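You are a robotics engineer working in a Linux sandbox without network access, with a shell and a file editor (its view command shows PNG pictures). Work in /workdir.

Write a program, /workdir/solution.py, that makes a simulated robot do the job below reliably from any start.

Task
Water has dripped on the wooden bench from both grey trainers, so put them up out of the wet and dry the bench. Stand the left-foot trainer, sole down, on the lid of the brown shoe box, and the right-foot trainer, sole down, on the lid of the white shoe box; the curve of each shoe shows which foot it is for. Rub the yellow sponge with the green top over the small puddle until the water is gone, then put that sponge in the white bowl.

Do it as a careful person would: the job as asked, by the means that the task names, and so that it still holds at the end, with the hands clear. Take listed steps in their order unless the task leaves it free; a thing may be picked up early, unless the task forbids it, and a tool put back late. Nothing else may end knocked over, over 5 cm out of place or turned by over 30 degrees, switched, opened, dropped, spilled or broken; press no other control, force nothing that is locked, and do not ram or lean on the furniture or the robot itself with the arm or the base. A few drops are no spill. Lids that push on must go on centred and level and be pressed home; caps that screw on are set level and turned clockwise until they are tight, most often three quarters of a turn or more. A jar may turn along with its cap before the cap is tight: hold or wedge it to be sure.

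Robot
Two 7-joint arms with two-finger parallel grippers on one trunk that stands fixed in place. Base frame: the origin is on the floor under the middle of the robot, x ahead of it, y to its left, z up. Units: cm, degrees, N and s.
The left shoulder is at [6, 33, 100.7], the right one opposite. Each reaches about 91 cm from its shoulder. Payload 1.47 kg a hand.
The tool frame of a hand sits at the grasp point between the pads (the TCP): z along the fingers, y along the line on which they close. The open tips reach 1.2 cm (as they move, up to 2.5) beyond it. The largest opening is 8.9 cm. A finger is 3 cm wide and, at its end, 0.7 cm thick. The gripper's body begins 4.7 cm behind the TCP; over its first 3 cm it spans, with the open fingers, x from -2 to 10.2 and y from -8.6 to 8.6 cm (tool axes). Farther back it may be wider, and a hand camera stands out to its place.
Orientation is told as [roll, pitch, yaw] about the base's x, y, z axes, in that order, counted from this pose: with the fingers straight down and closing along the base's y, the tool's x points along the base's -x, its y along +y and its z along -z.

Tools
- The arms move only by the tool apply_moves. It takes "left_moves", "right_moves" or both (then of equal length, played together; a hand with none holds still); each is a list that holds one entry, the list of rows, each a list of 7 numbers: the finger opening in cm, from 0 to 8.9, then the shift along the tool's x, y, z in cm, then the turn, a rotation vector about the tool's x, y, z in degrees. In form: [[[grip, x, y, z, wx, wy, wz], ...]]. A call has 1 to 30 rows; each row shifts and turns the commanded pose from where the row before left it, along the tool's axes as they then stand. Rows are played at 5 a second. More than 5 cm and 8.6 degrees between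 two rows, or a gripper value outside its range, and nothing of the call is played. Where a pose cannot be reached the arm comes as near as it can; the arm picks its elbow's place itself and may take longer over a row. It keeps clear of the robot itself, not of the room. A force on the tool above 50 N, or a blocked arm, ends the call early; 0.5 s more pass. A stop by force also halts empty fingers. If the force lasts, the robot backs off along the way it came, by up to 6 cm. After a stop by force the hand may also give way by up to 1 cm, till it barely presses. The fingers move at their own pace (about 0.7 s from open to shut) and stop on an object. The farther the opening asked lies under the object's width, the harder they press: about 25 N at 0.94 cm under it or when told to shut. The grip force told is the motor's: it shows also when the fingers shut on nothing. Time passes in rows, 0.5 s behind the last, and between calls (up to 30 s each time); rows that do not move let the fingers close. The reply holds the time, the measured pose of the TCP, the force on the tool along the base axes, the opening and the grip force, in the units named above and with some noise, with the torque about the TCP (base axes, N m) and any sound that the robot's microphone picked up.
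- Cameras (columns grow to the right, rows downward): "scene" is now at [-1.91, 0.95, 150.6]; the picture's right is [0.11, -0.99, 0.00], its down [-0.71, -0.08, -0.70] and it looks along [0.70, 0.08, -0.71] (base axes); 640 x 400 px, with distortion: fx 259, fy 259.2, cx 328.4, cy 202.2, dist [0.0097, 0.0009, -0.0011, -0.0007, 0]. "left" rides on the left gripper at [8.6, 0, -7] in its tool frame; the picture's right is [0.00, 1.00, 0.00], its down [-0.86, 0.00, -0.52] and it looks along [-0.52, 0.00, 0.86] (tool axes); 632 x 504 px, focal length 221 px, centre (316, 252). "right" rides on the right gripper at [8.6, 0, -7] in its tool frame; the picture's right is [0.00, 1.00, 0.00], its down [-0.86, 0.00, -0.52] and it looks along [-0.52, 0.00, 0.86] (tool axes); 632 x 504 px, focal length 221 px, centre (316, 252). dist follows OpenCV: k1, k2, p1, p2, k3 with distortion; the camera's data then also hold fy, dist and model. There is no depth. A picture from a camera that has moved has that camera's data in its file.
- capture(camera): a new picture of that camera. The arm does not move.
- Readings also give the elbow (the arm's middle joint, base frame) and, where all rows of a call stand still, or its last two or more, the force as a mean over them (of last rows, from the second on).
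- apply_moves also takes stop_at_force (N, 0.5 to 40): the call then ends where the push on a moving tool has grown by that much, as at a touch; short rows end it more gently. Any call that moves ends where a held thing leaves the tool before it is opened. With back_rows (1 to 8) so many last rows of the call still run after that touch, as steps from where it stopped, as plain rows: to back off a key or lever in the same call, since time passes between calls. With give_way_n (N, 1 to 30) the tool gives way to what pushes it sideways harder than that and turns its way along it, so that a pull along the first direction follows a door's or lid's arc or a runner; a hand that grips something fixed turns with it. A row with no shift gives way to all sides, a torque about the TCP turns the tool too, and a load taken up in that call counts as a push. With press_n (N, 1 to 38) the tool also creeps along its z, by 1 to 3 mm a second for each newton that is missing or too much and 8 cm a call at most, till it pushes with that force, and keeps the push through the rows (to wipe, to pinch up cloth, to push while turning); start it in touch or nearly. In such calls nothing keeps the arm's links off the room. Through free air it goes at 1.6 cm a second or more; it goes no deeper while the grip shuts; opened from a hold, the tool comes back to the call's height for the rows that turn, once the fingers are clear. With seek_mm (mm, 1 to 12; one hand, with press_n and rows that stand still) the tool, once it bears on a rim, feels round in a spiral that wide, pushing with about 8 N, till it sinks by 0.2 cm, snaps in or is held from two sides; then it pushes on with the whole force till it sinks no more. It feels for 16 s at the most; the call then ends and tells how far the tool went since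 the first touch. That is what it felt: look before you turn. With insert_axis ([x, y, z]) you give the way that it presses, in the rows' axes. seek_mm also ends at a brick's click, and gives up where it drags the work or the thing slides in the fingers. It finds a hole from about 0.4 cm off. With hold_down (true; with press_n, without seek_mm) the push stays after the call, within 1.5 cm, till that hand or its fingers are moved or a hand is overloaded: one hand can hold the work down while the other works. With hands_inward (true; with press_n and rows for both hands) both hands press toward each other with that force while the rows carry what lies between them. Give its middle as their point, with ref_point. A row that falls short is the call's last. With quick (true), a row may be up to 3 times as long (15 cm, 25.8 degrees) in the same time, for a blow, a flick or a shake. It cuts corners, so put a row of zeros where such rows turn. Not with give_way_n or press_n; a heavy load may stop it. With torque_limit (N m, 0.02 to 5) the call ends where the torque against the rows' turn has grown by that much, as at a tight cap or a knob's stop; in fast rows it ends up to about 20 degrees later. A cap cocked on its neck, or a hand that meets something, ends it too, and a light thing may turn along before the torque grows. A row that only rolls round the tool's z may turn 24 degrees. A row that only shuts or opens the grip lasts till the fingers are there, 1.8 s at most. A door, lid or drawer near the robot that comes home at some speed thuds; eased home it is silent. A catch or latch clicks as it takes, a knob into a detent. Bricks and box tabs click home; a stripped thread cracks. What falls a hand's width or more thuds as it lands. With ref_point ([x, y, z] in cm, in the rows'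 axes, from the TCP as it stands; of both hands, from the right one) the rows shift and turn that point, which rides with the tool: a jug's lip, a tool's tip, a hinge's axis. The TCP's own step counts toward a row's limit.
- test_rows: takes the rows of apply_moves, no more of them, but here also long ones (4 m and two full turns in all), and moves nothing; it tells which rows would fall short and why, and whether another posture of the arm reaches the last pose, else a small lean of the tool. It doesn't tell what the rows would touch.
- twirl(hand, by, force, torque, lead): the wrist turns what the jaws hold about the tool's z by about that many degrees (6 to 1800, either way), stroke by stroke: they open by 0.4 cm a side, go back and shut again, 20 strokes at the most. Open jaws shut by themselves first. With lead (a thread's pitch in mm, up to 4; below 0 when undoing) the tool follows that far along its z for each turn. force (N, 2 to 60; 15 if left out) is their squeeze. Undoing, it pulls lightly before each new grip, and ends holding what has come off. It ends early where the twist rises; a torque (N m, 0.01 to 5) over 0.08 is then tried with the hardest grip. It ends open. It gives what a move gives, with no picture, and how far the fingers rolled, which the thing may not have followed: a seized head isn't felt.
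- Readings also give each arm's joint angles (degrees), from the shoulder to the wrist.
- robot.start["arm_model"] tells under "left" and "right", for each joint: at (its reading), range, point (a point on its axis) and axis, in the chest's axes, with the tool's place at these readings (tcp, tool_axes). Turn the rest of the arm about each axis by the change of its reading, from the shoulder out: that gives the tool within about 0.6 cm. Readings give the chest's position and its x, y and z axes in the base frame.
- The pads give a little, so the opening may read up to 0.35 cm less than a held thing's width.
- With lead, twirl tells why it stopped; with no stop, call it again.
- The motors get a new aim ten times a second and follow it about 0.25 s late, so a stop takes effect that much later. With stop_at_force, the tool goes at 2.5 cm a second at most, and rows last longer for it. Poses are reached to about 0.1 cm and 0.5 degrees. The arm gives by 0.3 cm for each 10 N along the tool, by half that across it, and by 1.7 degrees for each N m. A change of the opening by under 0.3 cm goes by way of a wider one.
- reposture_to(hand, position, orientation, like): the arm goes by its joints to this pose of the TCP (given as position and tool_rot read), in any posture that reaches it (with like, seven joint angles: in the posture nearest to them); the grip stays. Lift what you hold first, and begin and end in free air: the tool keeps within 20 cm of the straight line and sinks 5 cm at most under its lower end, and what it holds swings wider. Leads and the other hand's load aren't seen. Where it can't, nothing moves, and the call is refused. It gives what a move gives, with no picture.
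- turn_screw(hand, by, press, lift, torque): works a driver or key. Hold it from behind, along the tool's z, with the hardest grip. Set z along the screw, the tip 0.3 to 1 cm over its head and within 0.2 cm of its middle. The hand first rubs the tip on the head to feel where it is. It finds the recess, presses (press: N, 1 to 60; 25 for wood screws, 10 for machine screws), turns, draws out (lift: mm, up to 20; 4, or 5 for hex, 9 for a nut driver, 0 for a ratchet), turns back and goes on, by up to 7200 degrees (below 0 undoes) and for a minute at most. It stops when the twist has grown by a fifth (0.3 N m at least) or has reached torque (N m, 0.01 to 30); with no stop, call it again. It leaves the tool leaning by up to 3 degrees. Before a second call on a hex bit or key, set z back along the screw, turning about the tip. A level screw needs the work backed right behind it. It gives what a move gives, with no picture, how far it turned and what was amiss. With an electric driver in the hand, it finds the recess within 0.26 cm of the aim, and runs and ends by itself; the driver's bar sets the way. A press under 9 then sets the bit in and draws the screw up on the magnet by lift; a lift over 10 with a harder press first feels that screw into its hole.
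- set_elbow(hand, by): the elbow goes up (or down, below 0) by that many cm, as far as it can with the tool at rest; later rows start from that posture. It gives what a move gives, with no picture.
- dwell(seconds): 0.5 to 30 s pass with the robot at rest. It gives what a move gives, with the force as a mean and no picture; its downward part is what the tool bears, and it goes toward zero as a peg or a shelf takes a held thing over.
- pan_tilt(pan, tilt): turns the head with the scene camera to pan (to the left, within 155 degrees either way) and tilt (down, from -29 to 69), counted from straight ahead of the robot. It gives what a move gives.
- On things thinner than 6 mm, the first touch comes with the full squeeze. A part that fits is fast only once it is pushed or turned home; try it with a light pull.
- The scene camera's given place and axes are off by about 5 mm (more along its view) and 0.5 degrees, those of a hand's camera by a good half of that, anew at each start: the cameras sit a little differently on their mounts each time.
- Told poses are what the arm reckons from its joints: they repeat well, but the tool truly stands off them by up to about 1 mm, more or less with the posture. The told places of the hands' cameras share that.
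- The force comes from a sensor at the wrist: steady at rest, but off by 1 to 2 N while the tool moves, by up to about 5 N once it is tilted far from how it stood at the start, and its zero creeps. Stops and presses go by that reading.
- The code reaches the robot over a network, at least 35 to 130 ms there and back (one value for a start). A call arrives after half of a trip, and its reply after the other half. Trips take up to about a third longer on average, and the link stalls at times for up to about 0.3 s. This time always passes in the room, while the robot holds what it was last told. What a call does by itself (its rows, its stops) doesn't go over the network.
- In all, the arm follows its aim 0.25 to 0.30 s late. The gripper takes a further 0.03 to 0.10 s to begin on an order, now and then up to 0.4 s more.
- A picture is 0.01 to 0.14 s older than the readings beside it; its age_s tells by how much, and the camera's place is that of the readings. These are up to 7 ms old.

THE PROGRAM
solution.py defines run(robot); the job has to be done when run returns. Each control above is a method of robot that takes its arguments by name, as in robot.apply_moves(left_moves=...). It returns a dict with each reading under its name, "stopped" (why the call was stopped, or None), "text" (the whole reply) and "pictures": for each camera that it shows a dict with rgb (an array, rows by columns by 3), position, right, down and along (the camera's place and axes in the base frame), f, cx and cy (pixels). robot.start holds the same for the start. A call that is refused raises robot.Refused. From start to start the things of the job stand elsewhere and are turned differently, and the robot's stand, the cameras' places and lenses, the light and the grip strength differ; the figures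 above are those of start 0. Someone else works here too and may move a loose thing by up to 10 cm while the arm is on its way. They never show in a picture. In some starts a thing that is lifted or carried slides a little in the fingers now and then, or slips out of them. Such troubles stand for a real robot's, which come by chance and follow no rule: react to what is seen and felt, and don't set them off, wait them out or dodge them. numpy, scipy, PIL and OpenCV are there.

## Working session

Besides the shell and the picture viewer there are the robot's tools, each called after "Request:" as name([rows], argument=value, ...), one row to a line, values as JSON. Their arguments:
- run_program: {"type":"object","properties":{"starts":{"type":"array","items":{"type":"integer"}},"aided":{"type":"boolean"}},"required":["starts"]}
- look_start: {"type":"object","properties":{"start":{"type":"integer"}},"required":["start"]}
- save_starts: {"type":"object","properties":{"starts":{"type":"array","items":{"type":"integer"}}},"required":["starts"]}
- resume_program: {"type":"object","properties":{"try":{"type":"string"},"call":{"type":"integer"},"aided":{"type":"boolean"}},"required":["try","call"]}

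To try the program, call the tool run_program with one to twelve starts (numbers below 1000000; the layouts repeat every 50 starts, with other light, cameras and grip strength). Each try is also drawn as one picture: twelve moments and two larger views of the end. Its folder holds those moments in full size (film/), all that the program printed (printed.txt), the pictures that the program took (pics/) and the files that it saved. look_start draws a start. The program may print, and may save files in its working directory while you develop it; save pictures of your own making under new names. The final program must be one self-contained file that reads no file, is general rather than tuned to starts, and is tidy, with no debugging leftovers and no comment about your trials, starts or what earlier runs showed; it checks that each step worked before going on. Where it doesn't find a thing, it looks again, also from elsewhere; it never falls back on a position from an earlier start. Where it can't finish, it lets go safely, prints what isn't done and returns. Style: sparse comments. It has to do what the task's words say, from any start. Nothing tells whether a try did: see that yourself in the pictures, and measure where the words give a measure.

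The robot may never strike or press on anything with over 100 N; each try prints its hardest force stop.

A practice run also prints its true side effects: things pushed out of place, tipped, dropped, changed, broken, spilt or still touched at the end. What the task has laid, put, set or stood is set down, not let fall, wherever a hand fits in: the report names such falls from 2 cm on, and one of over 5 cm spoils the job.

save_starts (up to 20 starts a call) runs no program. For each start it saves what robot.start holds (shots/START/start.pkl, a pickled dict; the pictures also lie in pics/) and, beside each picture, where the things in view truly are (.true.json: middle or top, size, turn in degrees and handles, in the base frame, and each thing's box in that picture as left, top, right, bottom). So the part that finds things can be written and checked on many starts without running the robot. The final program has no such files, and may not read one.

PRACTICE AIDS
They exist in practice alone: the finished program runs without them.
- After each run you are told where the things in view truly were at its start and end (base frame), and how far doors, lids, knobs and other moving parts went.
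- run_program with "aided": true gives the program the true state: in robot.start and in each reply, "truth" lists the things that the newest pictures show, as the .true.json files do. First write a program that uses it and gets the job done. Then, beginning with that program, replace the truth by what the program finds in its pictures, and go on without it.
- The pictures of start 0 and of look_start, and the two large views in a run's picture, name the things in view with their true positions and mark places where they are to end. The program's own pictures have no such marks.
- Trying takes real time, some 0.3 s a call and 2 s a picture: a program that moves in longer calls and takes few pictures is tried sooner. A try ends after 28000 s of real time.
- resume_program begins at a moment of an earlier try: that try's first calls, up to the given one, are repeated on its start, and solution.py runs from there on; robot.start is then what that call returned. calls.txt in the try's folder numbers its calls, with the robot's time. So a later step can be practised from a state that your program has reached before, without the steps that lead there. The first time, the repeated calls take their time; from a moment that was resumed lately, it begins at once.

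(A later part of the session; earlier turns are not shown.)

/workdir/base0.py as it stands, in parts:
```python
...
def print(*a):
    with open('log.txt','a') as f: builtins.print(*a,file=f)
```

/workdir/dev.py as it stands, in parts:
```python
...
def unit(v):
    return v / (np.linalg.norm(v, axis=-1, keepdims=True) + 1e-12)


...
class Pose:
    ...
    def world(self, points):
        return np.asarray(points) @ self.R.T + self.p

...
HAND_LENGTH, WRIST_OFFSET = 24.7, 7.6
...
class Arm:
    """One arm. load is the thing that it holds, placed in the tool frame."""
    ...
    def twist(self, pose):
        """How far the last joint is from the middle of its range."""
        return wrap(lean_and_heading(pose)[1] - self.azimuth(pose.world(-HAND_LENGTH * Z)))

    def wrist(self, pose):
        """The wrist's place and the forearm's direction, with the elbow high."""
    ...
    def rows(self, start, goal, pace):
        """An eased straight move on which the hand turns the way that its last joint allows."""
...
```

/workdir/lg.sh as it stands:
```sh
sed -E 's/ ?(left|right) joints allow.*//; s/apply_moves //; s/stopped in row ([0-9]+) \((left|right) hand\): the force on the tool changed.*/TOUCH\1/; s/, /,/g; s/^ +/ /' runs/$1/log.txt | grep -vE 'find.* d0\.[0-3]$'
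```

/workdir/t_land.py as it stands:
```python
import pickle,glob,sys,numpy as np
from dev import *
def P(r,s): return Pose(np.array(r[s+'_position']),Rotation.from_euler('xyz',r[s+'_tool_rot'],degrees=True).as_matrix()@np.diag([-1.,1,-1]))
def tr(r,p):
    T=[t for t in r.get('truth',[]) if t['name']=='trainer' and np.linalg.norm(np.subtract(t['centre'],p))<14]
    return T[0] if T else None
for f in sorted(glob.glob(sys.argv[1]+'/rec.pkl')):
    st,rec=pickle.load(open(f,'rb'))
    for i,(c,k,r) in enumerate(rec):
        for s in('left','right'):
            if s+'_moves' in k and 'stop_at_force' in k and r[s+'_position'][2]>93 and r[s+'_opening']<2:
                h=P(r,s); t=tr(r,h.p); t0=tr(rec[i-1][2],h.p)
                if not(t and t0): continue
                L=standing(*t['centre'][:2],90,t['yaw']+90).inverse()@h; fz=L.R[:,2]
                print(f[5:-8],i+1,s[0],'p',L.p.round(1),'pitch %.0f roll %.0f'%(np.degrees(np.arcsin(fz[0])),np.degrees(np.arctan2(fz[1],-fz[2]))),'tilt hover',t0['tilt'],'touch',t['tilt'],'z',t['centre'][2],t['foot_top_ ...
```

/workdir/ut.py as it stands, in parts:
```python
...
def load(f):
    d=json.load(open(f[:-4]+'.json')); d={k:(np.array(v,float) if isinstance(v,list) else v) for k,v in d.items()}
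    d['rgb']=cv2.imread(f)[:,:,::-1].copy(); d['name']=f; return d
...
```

```bash
cd /workdir; for r in 106 151 169; do echo == $r; sh lg.sh 015_start$r | cut -c1-150 | grep -B7 -A6 TROUBLE | grep -v "^--" | head -75; done
```

```text
== 106
#7 16.9s left n5 (34.3 34.2 90.9 h91 t31) F[0.5,-1.9,-0.1] o5.0/0.0 
#8 16.9s left 
#9 21.3s left n17 (35.7 38.0 84.6 h91 t31) F[0.4,-1.8,-0.2] o5.0/0.0 
#10 22.4s left n1 (35.7 38.0 84.6 h92 t31) F[-0.6,-1.0,1.4] o1.04/20.7 
 TRUE trainer [32.8,45.2,84.2] -8.0
#11 24.9s left n9 (35.7 37.9 102.7 h92 t31) F[0.4,-2.1,-0.2] o0.0/16.2 
 TRUE trainer [32.8,46.2,83.8] -7.0
TROUBLE the left hand has lost its hold
#12 25.6s left n10 (35.7 37.9 102.7 h92 t31) F[0.5,-2.2,0.3] o0.0/15.8 stopped in row 1 (left hand): the held thing left the tool; the commanded pose 
TROUBLE stopped in row 1 (left hand): the held thing left the tool; the commanded pose is now the measured one
#13 28.2s left n10 (29.0 56.0 120.0 h75 t0) F[-0.1,0.1,0.0] o8.88/0.0 
#14 28.2s scene 
 find left trainer ANY (32.8 46.3 78.0 h84 t0) s0.95 v1.00
#15 32.2s left n9 (28.1 40.1 99.4 h78 t32) F[0.8,-2.1,0.1] o8.88/0.0 
#16 32.2s left 
#17 34.1s left n5 (28.9 36.0 91.0 h78 t32) F[0.5,-1.7,0.0] o5.0/0.0 
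 TRUE sponge [38.9,-1.3,79.7] None
#60 127.8s right n30 (29.4 4.0 81.7 h52 t33) F[1.0,-1.9,3.2] o4.84/5.5  right hand out of reach,approached as far as the arm can: row 7 (row 7: joint 
 TRUE sponge [30.6,5.2,79.6] None
#61 130.8s right n24 (27.4 2.6 81.5 h52 t33) F[2.6,-2.1,4.9] o4.84/6.2  right hand out of reach,approached as far as the arm can: row 12 (row 12: join
 TRUE sponge [28.7,3.7,79.6] None
#62 132.8s right n8 (23.3 7.3 90.4 h52 t33) F[-0.4,-0.6,-0.3] o4.8/4.3  right hand out of reach,approached as far as the arm can: row 6 (row 6: joint 
 TRUE sponge [24.4,8.6,87.9] None
TROUBLE the right arm falls short
#63 136.4s right n15 (34.5 3.0 85.7 h51 t33) F[-0.6,-0.4,-0.4] o4.8/4.5 
 TRUE sponge [35.5,4.2,83.2] None
#64 139.1s right n11 (34.5 3.0 81.8 h51 t33) F[-0.4,-0.6,2.2] o4.84/5.2 TOUCH11
 TRUE sponge [35.5,4.3,79.6] None
#65 140.1s right n1 (34.5 2.9 81.8 h51 t33) F[-0.4,-0.3,-0.1] o7.44/0.0 
#66 146.3s right n29 (29.9 -48.2 118.1 h-58 t5) F[-0.1,-0.3,-0.2] o8.88/0.1  right hand out of reach,approached as far as the arm can: row 27 (row 27:
#70 154.6s right 
#71 158.6s right n5 (34.6 3.1 86.1 h51 t33) F[-0.4,-0.4,0.2] o8.2/0.1 
#72 158.6s right 
#73 162.1s right n11 (34.6 3.1 81.5 h51 t33) F[-0.5,-0.8,-0.3] o8.2/0.0 
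#74 163.8s right n1 (34.6 3.1 81.7 h51 t33) F[-1.2,-1.7,4.0] o4.8/5.6 
#75 167.4s right n16 (20.3 10.5 100.3 h52 t33) F[-0.5,-0.6,-0.2] o4.72/5.1  right hand out of reach,approached as far as the arm can: row 15 (row 15: 
 TRUE sponge [21.3,11.7,97.8] None
TROUBLE the right arm falls short
#76 171.1s right n14 (34.5 3.1 85.5 h51 t33) F[-0.5,-0.1,-0.2] o4.72/4.6 
 TRUE sponge [35.6,4.3,83.0] None
#77 173.8s right n11 (34.6 3.2 81.9 h51 t33) F[-0.7,-0.8,2.6] o4.76/5.7 TOUCH10
 TRUE sponge [35.6,4.3,79.6] None
#78 174.8s right n1 (34.6 3.1 81.9 h51 t33) F[-0.4,-0.7,-0.4] o7.36/0.0 
#79 181.0s right n29 (29.9 -48.2 118.1 h-58 t5) F[-0.5,-0.3,0.1] o8.88/0.2  right hand out of reach,approached as far as the arm can: row 27 (row 27: 
== 151
#7 18.3s left n5 (49.8 15.3 90.9 h90 t31) F[0.1,-0.4,0.4] o5.0/0.1 
#8 18.3s left 
#9 22.3s left n16 (48.2 19.0 84.5 h91 t31) F[-0.1,-0.3,0.0] o5.0/0.1 
#10 23.5s left n1 (48.1 18.9 84.6 h90 t31) F[-1.6,0.5,2.8] o1.32/27.4 
 TRUE trainer [51.2,26.1,84.3] 7.0
#11 26.2s left n9 (48.1 18.8 102.5 h91 t31) F[0.1,-0.5,0.2] o0.0/21.4 stopped in row 9 (left hand): the held thing left the tool; the commanded pose i
 TRUE trainer [50.2,26.0,83.8] 6.0
TROUBLE the left hand has lost its hold
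#12 30.4s left n14 (28.9 55.9 119.9 h75 t0) F[-0.2,0.0,0.2] o8.88/0.0 
#13 30.4s scene 
 find left trainer ANY (50.8 26.3 78.0 h96 t0) s0.77 v1.00
#14 35.5s left n14 (47.6 19.1 99.7 h90 t31) F[-0.1,-0.5,0.0] o8.88/0.1 
#15 35.5s left 
#16 38.2s left n5 (49.0 15.4 90.9 h91 t32) F[0.5,-0.2,-0.1] o5.0/0.0 
== 169
#7 18.0s left n5 (37.8 24.7 91.0 h96 t32) F[0.2,0.3,0.5] o5.0/0.0 
#8 18.0s left 
#9 22.2s left n16 (35.8 28.0 84.4 h97 t32) F[0.3,0.2,0.4] o5.0/0.0 
#10 23.5s left n1 (35.8 28.0 84.5 h96 t31) F[-1.9,-0.1,2.5] o1.31/27.0 
 TRUE trainer [38.0,35.4,84.3] 13.0
#11 26.0s left n9 (35.7 28.0 102.5 h97 t32) F[0.0,0.2,0.5] o0.0/18.7 
 TRUE trainer [36.0,35.7,83.8] 8.0
TROUBLE the left hand has lost its hold
#12 26.9s left n12 (35.8 28.0 102.8 h97 t31) F[-0.4,-0.1,1.2] o0.0/20.2 stopped in row 2 (left hand): the held thing left the tool; the commanded pose
TROUBLE stopped in row 2 (left hand): the held thing left the tool; the commanded pose is now the measured one
#13 30.0s left n12 (29.0 56.0 119.9 h75 t0) F[-0.1,0.4,0.1] o8.87/0.1 
#14 30.0s scene 
 find left trainer ANY (36.2 35.6 78.0 h98 t0) s0.96 v1.00
#15 34.6s left n11 (33.3 28.4 99.6 h93 t31) F[0.5,0.4,0.7] o8.87/0.1 
#16 34.6s left 
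#17 36.7s left n5 (35.0 24.9 91.0 h93 t31) F[0.4,-0.3,0.7] o5.0/0.1 
```

```bash
cd /workdir && python3 t_land.py 'runs/015*' | cut -c5-
```

```text
start102 17 l p [-6.4  3.8  6.4] pitch 30 roll 17 tilt hover 2 touch 3 z 96.1 [89.7, 102.6] o 1.08 pop
start102 34 r p [-6.8 -3.7  6.7] pitch 30 roll -18 tilt hover 1 touch 1 z 95.9 [89.8, 102.0] o 1.23 
start106 27 l p [-6.8  3.7  7.1] pitch 30 roll 17 tilt hover 4 touch 4 z 96.4 [89.7, 103.2] o 1.12 
start106 44 r p [-7.  -3.8  6.9] pitch 30 roll -18 tilt hover 3 touch 3 z 96.1 [89.7, 102.5] o 1.32 pop
start110 17 l p [-6.8  3.8  7.1] pitch 30 roll 17 tilt hover 4 touch 4 z 96.4 [89.7, 103.2] o 1.12 
start110 34 r p [-6.6 -3.7  7.1] pitch 31 roll -16 tilt hover 5 touch 5 z 96.4 [89.6, 103.2] o 1.15 
start117 17 l p [-6.4  3.8  6.5] pitch 31 roll 17 tilt hover 1 touch 1 z 96.0 [89.8, 102.2] o 1.25 
start117 34 r p [-6.8 -3.9  7.2] pitch 30 roll -24 tilt hover 8 touch 8 z 96.6 [89.3, 104.0] o 1.05 
start150 17 l p [-7.1  3.8  7.1] pitch 30 roll 18 tilt hover 4 touch 4 z 96.6 [89.7, 103.5] o 1.12 pop
start150 34 r p [-6.5 -3.8  6.4] pitch 29 roll -18 tilt hover 1 touch 1 z 95.9 [89.7, 102.0] o 1.19 
start151 26 l p [-6.4  3.8  6.9] pitch 31 roll 16 tilt hover 5 touch 5 z 96.4 [89.6, 103.2] o 1.11 pop
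start151 43 r p [-6.7 -3.7  6.6] pitch 30 roll -18 tilt hover 2 touch 2 z 96.1 [89.8, 102.3] o 1.32 
start153 17 l p [-6.3  3.9  8.4] pitch 24 roll 15 tilt hover 8 touch 7 z 96.8 [89.0, 104.5] o 1.12 pop
start153 34 r p [-6.3 -3.8  6.5] pitch 30 roll -17 tilt hover 3 touch 3 z 96.1 [89.6, 102.5] o 1.08 
start155 17 l p [-6.7  3.8  6.8] pitch 30 roll 17 tilt hover 3 touch 3 z 96.1 [89.7, 102.5] o 1.35 
start155 34 r p [-6.7 -3.8  6.6] pitch 30 roll -17 tilt hover 1 touch 1 z 95.9 [89.8, 102.0] o 1.24 
start157 16 l p [-6.9  3.7  6.6] pitch 29 roll 17 tilt hover 2 touch 1 z 95.9 [89.8, 102.0] o 1.29 
start157 33 r p [-6.7 -3.7  7.5] pitch 38 roll -19 tilt hover 10 touch 10 z 97.9 [89.4, 106.4] o 1.22 pop
start159 17 l p [-6.7  3.8  6.5] pitch 30 roll 17 tilt hover 1 touch 1 z 95.9 [89.8, 102.1] o 1.23 
start159 34 r p [-6.4 -3.9  6.8] pitch 29 roll -16 tilt hover 2 touch 2 z 96.0 [89.9, 102.1] o 1.2 
start163 17 l p [-6.7  3.8  6.7] pitch 30 roll 18 tilt hover 2 touch 2 z 95.9 [89.7, 102.2] o 1.23 
start163 34 r p [-6.8 -3.7  6.8] pitch 30 roll -18 tilt hover 2 touch 2 z 96.0 [89.8, 102.2] o 1.23 
start169 27 l p [-6.7  3.7  6.6] pitch 30 roll 18 tilt hover 1 touch 1 z 95.9 [89.8, 102.0] o 1.28 pop
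start169 44 r p [-6.6  3.8  6.5] pitch 30 roll 12 tilt hover 2 touch 2 z 96.0 [89.8, 102.2] o 0.95 
```

```bash
cd /workdir && sh lg.sh 014_start106 | cut -c1-120 | grep -E "^#(5|7|9|10|11|13) "; sh lg.sh 015_start106 | cut -c1-120 | grep -E "^#(5|7|9|10|11|19|20|21) "; for f in runs/01[2345]*/; do r=$(basename $f); echo -n "$r "; grep -E "^#1[01] " $f/log.txt | sed -E 's/.*F\[(.*)\] o([0-9.\/]*).*/[\1] \2/' | tr '\n' ' '; echo; done | cut -c1-100; grep -h "hold (" runs/015_start15[37]/log.txt
```

```text
#5 14.2s left n10 (35.8 38.1 99.5 h90 t32) F[0.2,-1.9,0.2] o8.88/0.0 
#7 16.1s left n5 (34.3 34.2 91.0 h91 t31) F[0.2,-1.9,-0.3] o5.0/0.0 
#9 20.4s left n17 (35.8 38.1 84.5 h91 t32) F[0.4,-1.7,-0.3] o5.0/0.2 
#10 21.6s left n1 (35.9 38.1 84.6 h91 t31) F[-0.5,-0.7,0.9] o1.04/20.9 
#11 24.0s left n9 (35.8 38.0 102.6 h91 t31) F[0.6,-1.7,-3.2] o1.04/20.9 
#13 29.3s left n22 (41.7 38.0 102.3 h-84 t30) F[-0.2,1.2,-2.3] o1.0/20.1 
#5 14.9s left n10 (35.8 38.1 99.5 h90 t32) F[0.4,-2.1,-0.2] o8.88/0.0 
#7 16.9s left n5 (34.3 34.2 90.9 h91 t31) F[0.5,-1.9,-0.1] o5.0/0.0 
#9 21.3s left n17 (35.7 38.0 84.6 h91 t31) F[0.4,-1.8,-0.2] o5.0/0.0 
#10 22.4s left n1 (35.7 38.0 84.6 h92 t31) F[-0.6,-1.0,1.4] o1.04/20.7 
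#11 24.9s left n9 (35.7 37.9 102.7 h92 t31) F[0.4,-2.1,-0.2] o0.0/16.2 
#19 38.6s left n17 (28.2 39.9 84.6 h78 t31) F[0.7,-1.9,0.1] o5.0/0.1 
#20 39.9s left n1 (28.2 39.9 84.6 h78 t31) F[-2.5,-1.6,4.5] o1.32/20.1 
#21 42.3s left n9 (28.1 39.9 102.5 h78 t31) F[0.6,-1.8,-3.0] o1.12/21.3 
012_start50 [0.0, 0.2, -0.5] 8.88/0.0 #11 25.9s scene  
012_start51 [-0.8, -1.0, 1.2] 1.41/27.7 [-0.3, -0.4, -2.9] 1.32/27.0 
012_start54 [-0.7, 0.5, 3.0] 1.15/27.3 [0.4, 0.0, -2.4] 1.12/27.8 
012_start56 [1.2, -0.6, 1.8] 1.16/27.5 [0.5, 0.2, -3.0] 1.16/27.6 
012_start60 [-1.8, 0.2, 4.2] 1.48/25.7 [-0.2, 0.1, -2.9] 1.37/25.8 
012_start69 [-1.7, -1.0, 1.7] 1.48/22.9 [0.1, 0.2, -2.8] 1.4/22.2 
013_start119 [0.0, -0.3, 1.5] 1.22/27.4 [0.0, 0.2, -3.0] 1.15/27.5 
013_start52 [-0.8, -0.8, 1.5] 1.26/25.6 [-0.2, -0.3, -2.9] 1.26/25.6 
013_start53 [-1.5, -3.2, 0.7] 1.24/27.4 [-1.8, -2.1, -2.7] 1.24/27.1 
013_start55 [-1.4, 0.3, 1.6] 1.25/24.6 [0.3, 0.7, -2.8] 1.25/24.5 
013_start57 [0.4, -1.4, 0.2] 1.09/28.2 [-0.1, 0.2, -2.8] 1.09/27.7 
013_start58 [1.1, -0.4, 0.1] 0.96/27.8 [0.6, -0.4, -2.3] 0.93/28.0 
013_start59 [-0.7, 1.1, 1.9] 1.27/27.4 [0.6, 0.7, -3.1] 1.27/26.9 
013_start61 [-1.0, -0.2, 0.9] 1.29/25.3 [0.4, 0.1, -3.5] 1.29/25.2 
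013_start62 [-1.9, 0.5, 4.9] 1.27/21.6 [0.3, 0.2, -2.5] 1.27/21.2 
013_start63 [-1.6, 0.5, 1.9] 1.31/27.4 [1.5, 0.6, -3.8] 1.2/28.2 
013_start64 [-0.5, 0.1, 1.0] 1.12/25.5 [-0.4, 0.0, -2.3] 1.12/26.0 
013_start65 [-1.6, 1.1, 2.3] 1.36/27.5 [0.1, -0.3, -3.4] 1.32/27.4 
014_start102 [-0.4, -2.3, 0.8] 1.2/22.6 [-0.3, 0.1, -2.9] 1.17/22.4 
014_start103 [-2.1, -1.5, 2.5] 1.36/27.1 [0.2, 0.2, -2.7] 1.36/26.9 
014_start106 [-0.5, -0.7, 0.9] 1.04/20.9 [0.6, -1.7, -3.2] 1.04/20.9 
014_start108 [-1.0, -1.5, 0.1] 0.95/22.9 [-0.1, 0.2, -2.8] 0.95/22.7 
014_start110 [-3.2, -0.1, 0.8] 1.41/27.5 [-0.7, -0.7, -3.3] 1.28/27.7 
014_start111 [-2.9, 1.3, 3.9] 1.27/27.7 [0.2, 0.0, -3.2] 1.25/27.5 
014_start112 [1.5, -0.4, 0.3] 1.23/27.1 [1.3, -0.2, -2.4] 1.2/27.6 
014_start114 [-0.6, 0.1, 1.4] 1.23/27.3 [0.4, 0.1, -3.1] 1.21/27.6 
014_start115 [-1.4, -0.6, -0.2] 1.2/27.5 [-0.2, -0.3, -2.8] 1.2/27.4 
014_start116 [-2.0, 0.1, 2.6] 1.37/27.8 [0.1, 0.0, -2.8] 1.33/27.4 
014_start117 [-0.7, 1.5, 0.6] 1.25/22.1 [-0.8, 0.7, -2.6] 1.25/22.1 
014_start118 [-0.4, -0.8, 0.3] 1.24/28.0 [-0.3, 1.0, -2.6] 1.24/27.6 
015_start102 [-0.8, 0.0, 0.1] 1.11/22.8 [-0.1, 0.0, -3.3] 1.08/22.6 
015_start106 [-0.6, -1.0, 1.4] 1.04/20.7 [0.4, -2.1, -0.2] 0.0/16.2 
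015_start110 [-2.8, 0.2, 2.6] 1.28/27.6 [-0.8, -1.1, -3.4] 1.15/28.1 
015_start117 [-1.9, 0.9, 1.9] 1.25/22.1 [-0.3, 0.4, -2.8] 1.25/22.7 
015_start150 [-2.7, 0.0, 1.5] 1.44/27.7 [-0.3, 0.1, -2.6] 1.37/27.7 
015_start151 [-1.6, 0.5, 2.8] 1.32/27.4 [0.1, -0.5, 0.2] 0.0/21.4 
015_start153 [0.1, -2.7, 2.2] 1.24/27.8 [0.9, -0.7, -2.5] 1.12/27.4 
015_start155 [-2.6, 0.9, 2.3] 1.35/27.2 [-0.4, -0.1, -2.7] 1.35/27.4 
015_start157 [-0.2, -0.2, -2.8] 1.29/27.4 #11 25.6s left  
015_start159 [-0.2, -1.2, -0.2] 1.23/27.5 [-0.1, 0.2, -2.2] 1.23/27.8 
015_start163 [-1.7, 0.3, 3.3] 1.29/27.1 [0.9, 0.2, -2.3] 1.29/27.9 
015_start169 [-1.9, -0.1, 2.5] 1.31/27.0 [0.0, 0.2, 0.5] 0.0/18.7 
    hold (47.8 42.7 96.5 h124 t8) -> (47.4 43.0 96.8 h124 t8) s0.62 v0.46
    hold (60.3 20.9 97.0 h-89 t1) -> (60.4 21.6 97.0 h-84 t8) s0.77 v0.48
    hold (49.1 -37.7 96.6 h-74 t8) -> (49.2 -38.1 97.4 h-74 t9) s0.61 v0.46
    hold (60.2 -33.0 96.9 h81 t0) -> (60.4 -32.8 97.3 h80 t2) s0.74 v0.47
    hold (57.3 33.5 96.5 h100 t8) -> (56.6 33.7 96.9 h102 t8) s0.71 v0.47
    hold (64.8 25.2 97.0 h-73 t1) -> (64.9 25.9 97.5 h-69 t6) s0.73 v0.47
    hold (56.5 -35.1 96.5 h-73 t8) -> (56.4 -35.3 97.1 h-74 t8) s0.66 v0.47
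    hold (64.0 -28.1 97.0 h75 t0) -> (63.5 -29.5 97.2 h78 t9) s0.70 v0.47
```

```bash
cd /workdir && sh lg.sh 015_start106 | grep -v TRUE | cut -c1-130 | sed -n '/^#47 /,/^#60 /p;/^#79 /,$p' | head -75; python3 - <<'E'
import pickle
st,rec=pickle.load(open('runs/015_start106/rec.pkl','rb'))
for i in (60,61,62,66,75):
    r=rec[i-1][2]; print(i,r['right_joint angles'],r['right_elbow'],[l[:260] for l in r['text'].split('\n') if 'out of reach' in l])
print([ (j['range']) for j in st['arm_model']['right']['joints']] if 'joints' in st['arm_model']['right'] else st['arm_model']['right'].keys())
E
```

```text
#47 100.5s right n28 (29.0 -56.2 119.8 h-75 t0) F[-0.1,-0.3,-0.3] o8.88/0.0 
#48 100.5s scene 
 find right trainer  (61.3 -23.8 90.0 h100 t0) s0.64 v1.00 d0.9
#49 109.7s right n29 (45.4 5.4 96.8 h91 t33) F[0.0,-0.2,-0.1] o8.16/0.1 
#50 109.7s right 
#51 112.0s right n5 (45.7 5.1 86.0 h92 t33) F[-0.2,-0.2,-0.5] o8.16/0.1 
#52 112.0s right 
#53 115.4s right n10 (45.6 5.1 81.6 h91 t33) F[-0.5,-0.2,-0.3] o8.16/0.1 
#54 116.9s right n1 (45.6 5.0 81.8 h92 t33) F[-0.6,-0.7,3.1] o4.84/6.1 
#55 121.2s right n18 (20.3 10.6 94.7 h52 t33) F[-0.4,-0.6,-0.2] o4.76/4.5 
#56 121.2s right 
#57 121.2s scene 
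 water 177 [34.9  3.7 78. ] of 195 [35.2  4.  78. ]
#58 123.6s right n7 (37.7 -2.6 84.7 h52 t32) F[-0.2,-0.6,0.1] o4.8/4.6 
#59 125.8s right n9 (37.9 -2.5 82.0 h52 t33) F[-0.4,-0.7,1.3] o4.8/4.7 TOUCH8
#60 127.8s right n30 (29.4 4.0 81.7 h52 t33) F[1.0,-1.9,3.2] o4.84/5.5  right hand out of reach,approached as far as the arm can: 
#79 181.0s right n29 (29.9 -48.2 118.1 h-58 t5) F[-0.5,-0.3,0.1] o8.88/0.2  right hand out of reach,approached as far as the arm c
#80 181.0s scene 
#81 183.1s right n6 (29.8 -48.9 118.0 h-60 t5) F[0.0,-0.3,0.1] o8.88/0.0  right hand out of reach,approached as far as the arm can
#82 185.1s right n6 (29.7 -49.4 118.0 h-61 t4) F[-0.1,-0.5,-0.1] o8.88/0.0  right hand out of reach,approached as far as the arm c
#83 191.7s left n30 (36.3 5.1 107.0 h-129 t33) F[0.2,1.0,-0.3] o8.16/0.1 
#84 193.1s left n4 (36.4 5.2 96.5 h-129 t33) F[-0.4,1.1,0.6] o8.16/0.1 
#85 193.1s left 
#86 195.2s left n5 (36.4 5.0 86.0 h-129 t33) F[-0.5,1.1,-0.1] o8.16/0.0 
#87 195.2s left 
#88 198.4s left n10 (36.5 5.2 81.6 h-129 t33) F[-0.1,1.0,0.3] o8.16/0.2 
#89 200.1s left n1 (36.5 5.3 81.8 h-128 t33) F[-0.1,1.9,3.4] o4.76/6.1 
#90 205.7s left n25 (24.9 -8.5 94.6 h-25 t33) F[-0.2,0.5,-0.8] o4.72/4.2 
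#91 205.7s left 
#92 205.7s scene 
 water 0  of 195 [35.2  4.  78. ]
#93 208.4s left n5 (29.2 0.8 84.8 h-25 t33) F[-0.2,0.3,-0.6] o4.72/4.1 
#94 210.8s left n10 (29.2 0.9 81.9 h-25 t33) F[-0.2,0.2,1.5] o4.76/5.5 TOUCH9
#95 217.4s left n30 (37.5 4.6 81.4 h-24 t34) F[1.5,3.8,5.0] o4.84/6.5 
#96 222.8s left n24 (29.3 1.2 81.4 h-24 t33) F[1.5,3.2,4.9] o4.84/6.2 
#97 225.2s left n8 (24.7 -8.7 94.7 h-25 t33) F[-0.1,0.3,-0.5] o4.76/4.5 
#98 225.2s left 
#99 225.2s scene 
 water 0  of 195 [35.2  4.  78. ]
#100 229.2s left n15 (64.3 7.5 106.8 h-23 t32) F[-0.3,0.0,0.1] o4.76/4.9 
#101 229.2s left 
#102 231.8s left n9 (80.7 0.0 92.3 h-24 t32) F[-0.3,0.4,-0.5] o4.76/4.7 
#103 231.8s left 
#104 236.4s left n19 (82.4 -0.8 83.7 h-24 t32) F[-1.0,0.9,0.2] o4.76/5.1 
#105 237.4s left n1 (82.4 -0.8 83.7 h-24 t32) F[-0.1,0.3,-0.4] o7.36/0.0 
#106 240.6s left n13 (76.8 1.8 107.1 h-24 t32) F[-0.1,0.0,-0.3] o7.36/0.1 
#107 240.6s left 
 find sponge  (83.7 -1.2 79.6 h10 t0) s0.00 v0.00 d1.6
#108 242.5s left n20 (75.5 3.4 107.5 h-21 t31) F[-0.1,0.1,-0.6] o8.84/0.1 right n20 (29.7 -49.7 118.0 h-62 t4) F[0.0,-0.5,0.2] o8.
#109 242.5s scene 
 find left trainer  MISS
 find left trainer ANY MISS
 find right trainer  (63.4 -23.4 90.0 h86 t0) s0.59 v1.00 d2.2
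#110 244.7s pan_tilt 
#111 244.7s scene 
 find left trainer  MISS
 find left trainer ANY MISS
#112 246.9s pan_tilt 
#113 246.9s scene 
 find left trainer  (62.5 31.0 90.0 h-88 t0) s0.87 v0.37 d0.7
#114 248.2s left n19 (74.0 5.1 107.7 h-18 t30) F[0.0,-0.5,-1.1] o8.84/0.0 right n19 (29.6 -50.1 117.9 h-62 t4) F[-0.1,-0.4,-0.2] o
60 [176.3, -48.6, -97.0, 146.8, 70.3, -55.9, -73.8] [28.7, -29.2, 119.59] ['right hand out of reach, approached as far as the arm can: row 7 (row 7: joint 1 at its end (1 is at the shoulder); short by 0.9 cm and 0.0 degrees)']
61 [175.4, -55.6, -94.0, 151.0, 68.0, -64.4, -72.2] [30.69, -29.7, 116.99] ['right hand out of reach, approached as far as the arm can: row 12 (row 12: joint 1 at its end (1 is at the shoulder); short by 1.3 cm and 0.0 degrees)']
62 [175.0, -14.7, -85.7, 136.2, 110.7, -35.1, -89.8] [13.5, -28.4, 129.11] ['right hand out of reach, approached as far as the arm can: row 6 (row 6: joint 1 at its end (1 is at the shoulder); short by 1.8 cm and 1.0 degrees)']
66 [-8.9, -7.8, -18.1, 88.7, 175.2, -94.8, -149.6] [6.7, -34.83, 130.4] ['right hand out of reach, approached as far as the arm can: row 27 (row 27: joint 5, 6 at its end (1 is at the shoulder); short by 3.2 cm and 7.0 degrees)']
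75 [174.5, -6.1, -85.4, 114.4, 142.8, -43.6, -121.9] [9.2, -28.0, 129.89] ['right hand out of reach, approached as far as the arm can: row 15 (row 15: joint 1 at its end (1 is at the shoulder); short by 3.7 cm and 0.0 degrees)']
dict_keys(['at', 'range', 'point', 'axis', 'slides', 'tcp', 'tool_axes'])
```

```bash
cd /workdir && sh lg.sh 015_start169 | cut -c1-130 | tail -32; python3 - <<'E'
import pickle,glob,numpy as np
from dev import *
def P(r,s): return Pose(np.array(r[s+'_position']),Rotation.from_euler('xyz',r[s+'_tool_rot'],degrees=True).as_matrix()@np.diag([-1.,1,-1]))
A=[]
for f in sorted(glob.glob('runs/01[2345]*/rec.pkl')):
    st,rec=pickle.load(open(f,'rb'))
    for s in('left','right'):
        a=Arm(None,s); rows=[]
        for i,(c,k,r) in enumerate(rec):
            if s+'_moves' in k:
                p=P(r,s); w,fa=a.wrist(p); q=r[s+'_joint angles']; root=p.world(-HAND_LENGTH*Z)
                rows.append((q[5],i+1,np.degrees(np.arccos(fa@p.R[:,2])),np.linalg.norm(w-a.shoulder),*p.p,p.heading,180-p.tilt,a.twist(p),q[3],q[4]))
        m=min(rows)
        if m[0]<12: print(f[5:-8],s[0],np.round(m).astype(int))
print(st['arm_model']['right']['range'],st['arm_model']['left']['range'],rec[1][2]['left_joint angles'],rec[1][2]['right_joint angles'])
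E
```

```text
 water 0  of 183 [39.9 -0.7 78. ]
#75 169.4s right n15 (37.2 -1.8 85.8 h24 t33) F[0.8,-0.7,-0.2] o4.72/4.7 
 TRUE sponge [40.1,-0.5,83.2] None
#76 172.2s right n11 (37.2 -1.8 81.9 h24 t33) F[0.5,-1.1,2.1] o4.75/4.8 TOUCH11
 TRUE sponge [40.1,-0.5,79.6] None
#77 173.2s right n1 (37.2 -1.9 81.9 h24 t33) F[0.6,-0.9,0.2] o7.36/0.2 
#78 179.2s right n26 (29.1 -56.1 120.0 h-75 t0) F[0.0,-0.1,-0.2] o8.87/0.0 
#79 179.2s scene 
#80 185.9s right n21 (37.4 -1.6 96.3 h23 t33) F[0.6,-0.7,0.4] o8.15/0.1 
#81 185.9s right 
#82 188.4s right n5 (37.5 -1.8 86.2 h25 t33) F[1.0,-0.8,0.1] o8.15/0.1 
#83 188.4s right 
#84 192.1s right n11 (37.5 -1.9 81.6 h26 t33) F[0.8,-0.5,0.5] o8.15/0.1 
#85 193.3s right n1 (37.5 -1.9 81.7 h26 t33) F[-0.4,-1.1,3.7] o4.81/6.3 
#86 197.4s right n15 (64.4 -6.9 106.8 h7 t32) F[0.1,-0.2,0.5] o4.72/4.3 
 TRUE sponge [67.4,-6.5,104.2] None
#87 197.4s right 
 find bowl  (89.8 -3.6 78.0 h15 t0) s0.98 v1.00 d1.1
#88 200.1s right n9 (82.9 -4.4 92.4 h7 t38) F[0.7,-0.1,0.5] o4.72/4.3 
 TRUE sponge [86.1,-4.0,90.1] None
#89 200.1s right 
#90 204.1s right n15 (84.2 -4.4 86.0 h8 t38) F[0.4,-0.2,0.3] o4.72/4.4 
 TRUE sponge [87.4,-3.9,83.7] None
#91 205.1s right n1 (84.2 -4.3 86.0 h8 t38) F[0.5,-0.1,0.7] o7.43/0.1 
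 TRUE sponge [87.7,-3.9,81.7] None
#92 208.0s right n11 (80.8 -5.4 106.9 h7 t38) F[0.4,-0.3,-0.2] o7.43/0.1 
#93 208.0s right 
 find sponge  (90.0 -3.6 79.6 h15 t0) s0.00 v0.00 d3.2
#94 212.9s right n20 (29.1 -56.2 119.8 h-75 t0) F[-0.3,0.3,0.2] o8.87/0.0 
#95 212.9s scene 
 find bowl  (88.6 -3.3 78.0 h15 t0) s0.88 v1.00 d1.5
 find sponge  (88.6 -3.3 79.6 h15 t0) s0.00 v0.00 d1.5
012_start51 r [ -2  50  10  29  50 -13  85  32  34  11 141 -80]
012_start54 l [  5  53   7  39  49  -7  82 -38  33   7 119 -78]
012_start56 r [ -8  52  13  30  31   9  82  52  33 -11 124 147]
012_start60 l [ 10  57  15  28  44  10  86  -5  33  37 150 -64]
013_start119 r [-19  67  19  25  39  -3  82  43  33  -1 159  -7]
013_start57 r [-10  53  10  36  55  -8  81  34  33   9 136   9]
013_start59 l [-10  79  10  35  44  -7  82 -41  34   7 137 -22]
013_start61 r [ 10  76  13  59  79   3  86  14  45 -16  72 -15]
013_start62 r [  3  28  14  19  40 -35  85 -52  31 -61 174 -27]
013_start63 r [ -9  63  13  30  43   1  82  36  33 -10 123 143]
013_start64 l [ 10  54  21  46  62   4  82 -60  33 -41 115  12]
014_start102 r [ 11  81  11  50  68  -2  85  25  32  -2 102  -8]
014_start103 r [ -1  52  11  35  48   1  81  32  33  -9 127  89]
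014_start108 l [ -7  53  17  26  31   1  82 -85  33 -46 163  10]
014_start110 l [ -35   54   21   21   20   -3   94  -45   43   41  148 -112]
014_start111 l [-13  54  13  32  44  -2  82 -37  33   8 145 -20]
014_start112 l [ 10  47  10  45  55  -8  84 -25  32  19 113 -40]
014_start112 r [-40  63  14  30  43   0  82  35  34 -10 136  74]
014_start114 l [-10  62  10  37  50  -3  81 -34  34   8 135 -13]
014_start115 r [ -9  52  12  33  44   3  82  36  33  -9 125 109]
014_start116 l [-12  53  12  33  49   2  82 -30  33   8 142  -9]
014_start117 r [-12  61  12  34  50  -2  82  29  34  -8 135  50]
014_start118 r [ -2  62  13  33  44   3  82  36  34  -9 129 101]
015_start106 l [   8   95   11   27   38    5   81  -24   34   26  147 -108]
015_start106 r [-95  66  98  46  30 -48 118 -58   5 -27  89 175]
015_start110 l [-53  57  12  32  38   4  81 -45  44  -3 161 -38]
015_start117 r [-22  50  12  34  50  -2  82  30  34  -9 125  86]
015_start150 l [-12  60  12  33  49   2  81 -30  33   8 141 -21]
015_start155 l [ -8  60  10  36  49  -3  82 -35  33   7 131 -48]
015_start157 r [ -9  62  10  36  56  -7  81  33  33   7 134  26]
015_start159 l [  3  57   7  34  43  -6  85 -42  33   7 133  71]
015_start163 l [  9  61   6  34  38  -6  81 -44  23   8 137 -42]
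015_start169 r [-19  71  12  26  40  -8  82  24  34 -18 162 -20]
[[-175.0, 175.0], [-116.0, 118.0], [-175.0, 175.0], [-3.0, 181.0], [-175.0, 175.0], [-95.0, 178.0], [-175.0, 175.0]] [[-175.0, 175.0], [-116.0, 118.0], [-175.0, 175.0], [-3.0, 181.0], [-175.0, 175.0], [-95.0, 178.0], [-175.0, 175.0]] [-13.5, -25.8, -20.7, 100.5, -9.0, 103.6, 40.5] [-12.3, -26.0, -21.6, 100.6, -9.4, 103.6, 40.7]
```

```bash
cd /workdir && cat > t_bend.py <<'E'
import pickle,glob,sys,numpy as np
from dev import *
def P(r,s): return Pose(np.array(r[s+'_position']),Rotation.from_euler('xyz',r[s+'_tool_rot'],degrees=True).as_matrix()@np.diag([-1.,1,-1]))
A=[]
for f in sorted(glob.glob(sys.argv[1]+'/rec.pkl')):
    st,rec=pickle.load(open(f,'rb'))
    for s in('left','right'):
        a=Arm(None,s)
        for i,(c,k,r) in enumerate(rec):
            if s+'_moves' in k:
                p=P(r,s); w,fa=a.wrist(p); q=r[s+'_joint angles']; side=unit(np.cross(Z,fa)); down=np.cross(side,fa); fi=p.R[:,2]
                A.append((np.degrees(np.arctan2(fi@down,fi@fa)),abs(np.degrees(np.arcsin(fi@side))),q[5],abs(q[4])))
A=np.array(A)
for d0,d1 in((-90,-10),(-10,0),(0,8),(8,14),(14,20),(20,26),(26,35),(35,50),(50,180)):
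    print(d0,d1,end=': ')
    for l0,l1 in((0,8),(8,20),(20,90)):
        m=(A[:,0]>=d0)&(A[:,0]<d1)&(A[:,1]>=l0)&(A[:,1]<l1)
        print('| n%d'%m.sum(),*( [np.percentile(A[m,2],[0,10,50]).round().astype(int),np.percentile(A[m,3],[50,100]).round().astype(int)] if m.any() else []),end=' ')
    print()
E
python3 t_bend.py 'runs/01[2345]*'
```

```text
-90 -10: | n79 [-64 -37  -5] [ 96 175] | n4 [24 24 25] [115 116] | n0 
-10 0: | n79 [-43  -9  -4] [ 39 176] | n15 [-8 -5 14] [ 91 103] | n0 
0 8: | n9 [3 3 5] [28 44] | n16 [-35   3  12] [ 62 111] | n4 [-2 -2 13] [46 88] 
8 14: | n5 [ 8  9 14] [32 36] | n48 [-35  10  17] [ 37 113] | n6 [ 8 12 36] [75 79] 
14 20: | n13 [-30  16  18] [ 24 176] | n60 [14 16 22] [35 92] | n11 [17 17 28] [58 80] 
20 26: | n42 [20 21 25] [17 59] | n30 [-44  21  27] [ 34 143] | n43 [24 24 37] [ 54 104] 
26 35: | n33 [28 28 34] [25 59] | n59 [27 29 37] [36 72] | n49 [27 29 40] [38 69] 
35 50: | n50 [36 37 41] [16 68] | n42 [36 38 42] [20 77] | n117 [39 43 52] [38 93] 
50 180: | n373 [-95  78 103] [  9 176] | n185 [58 64 81] [19 54] | n726 [48 59 74] [29 73] 
```

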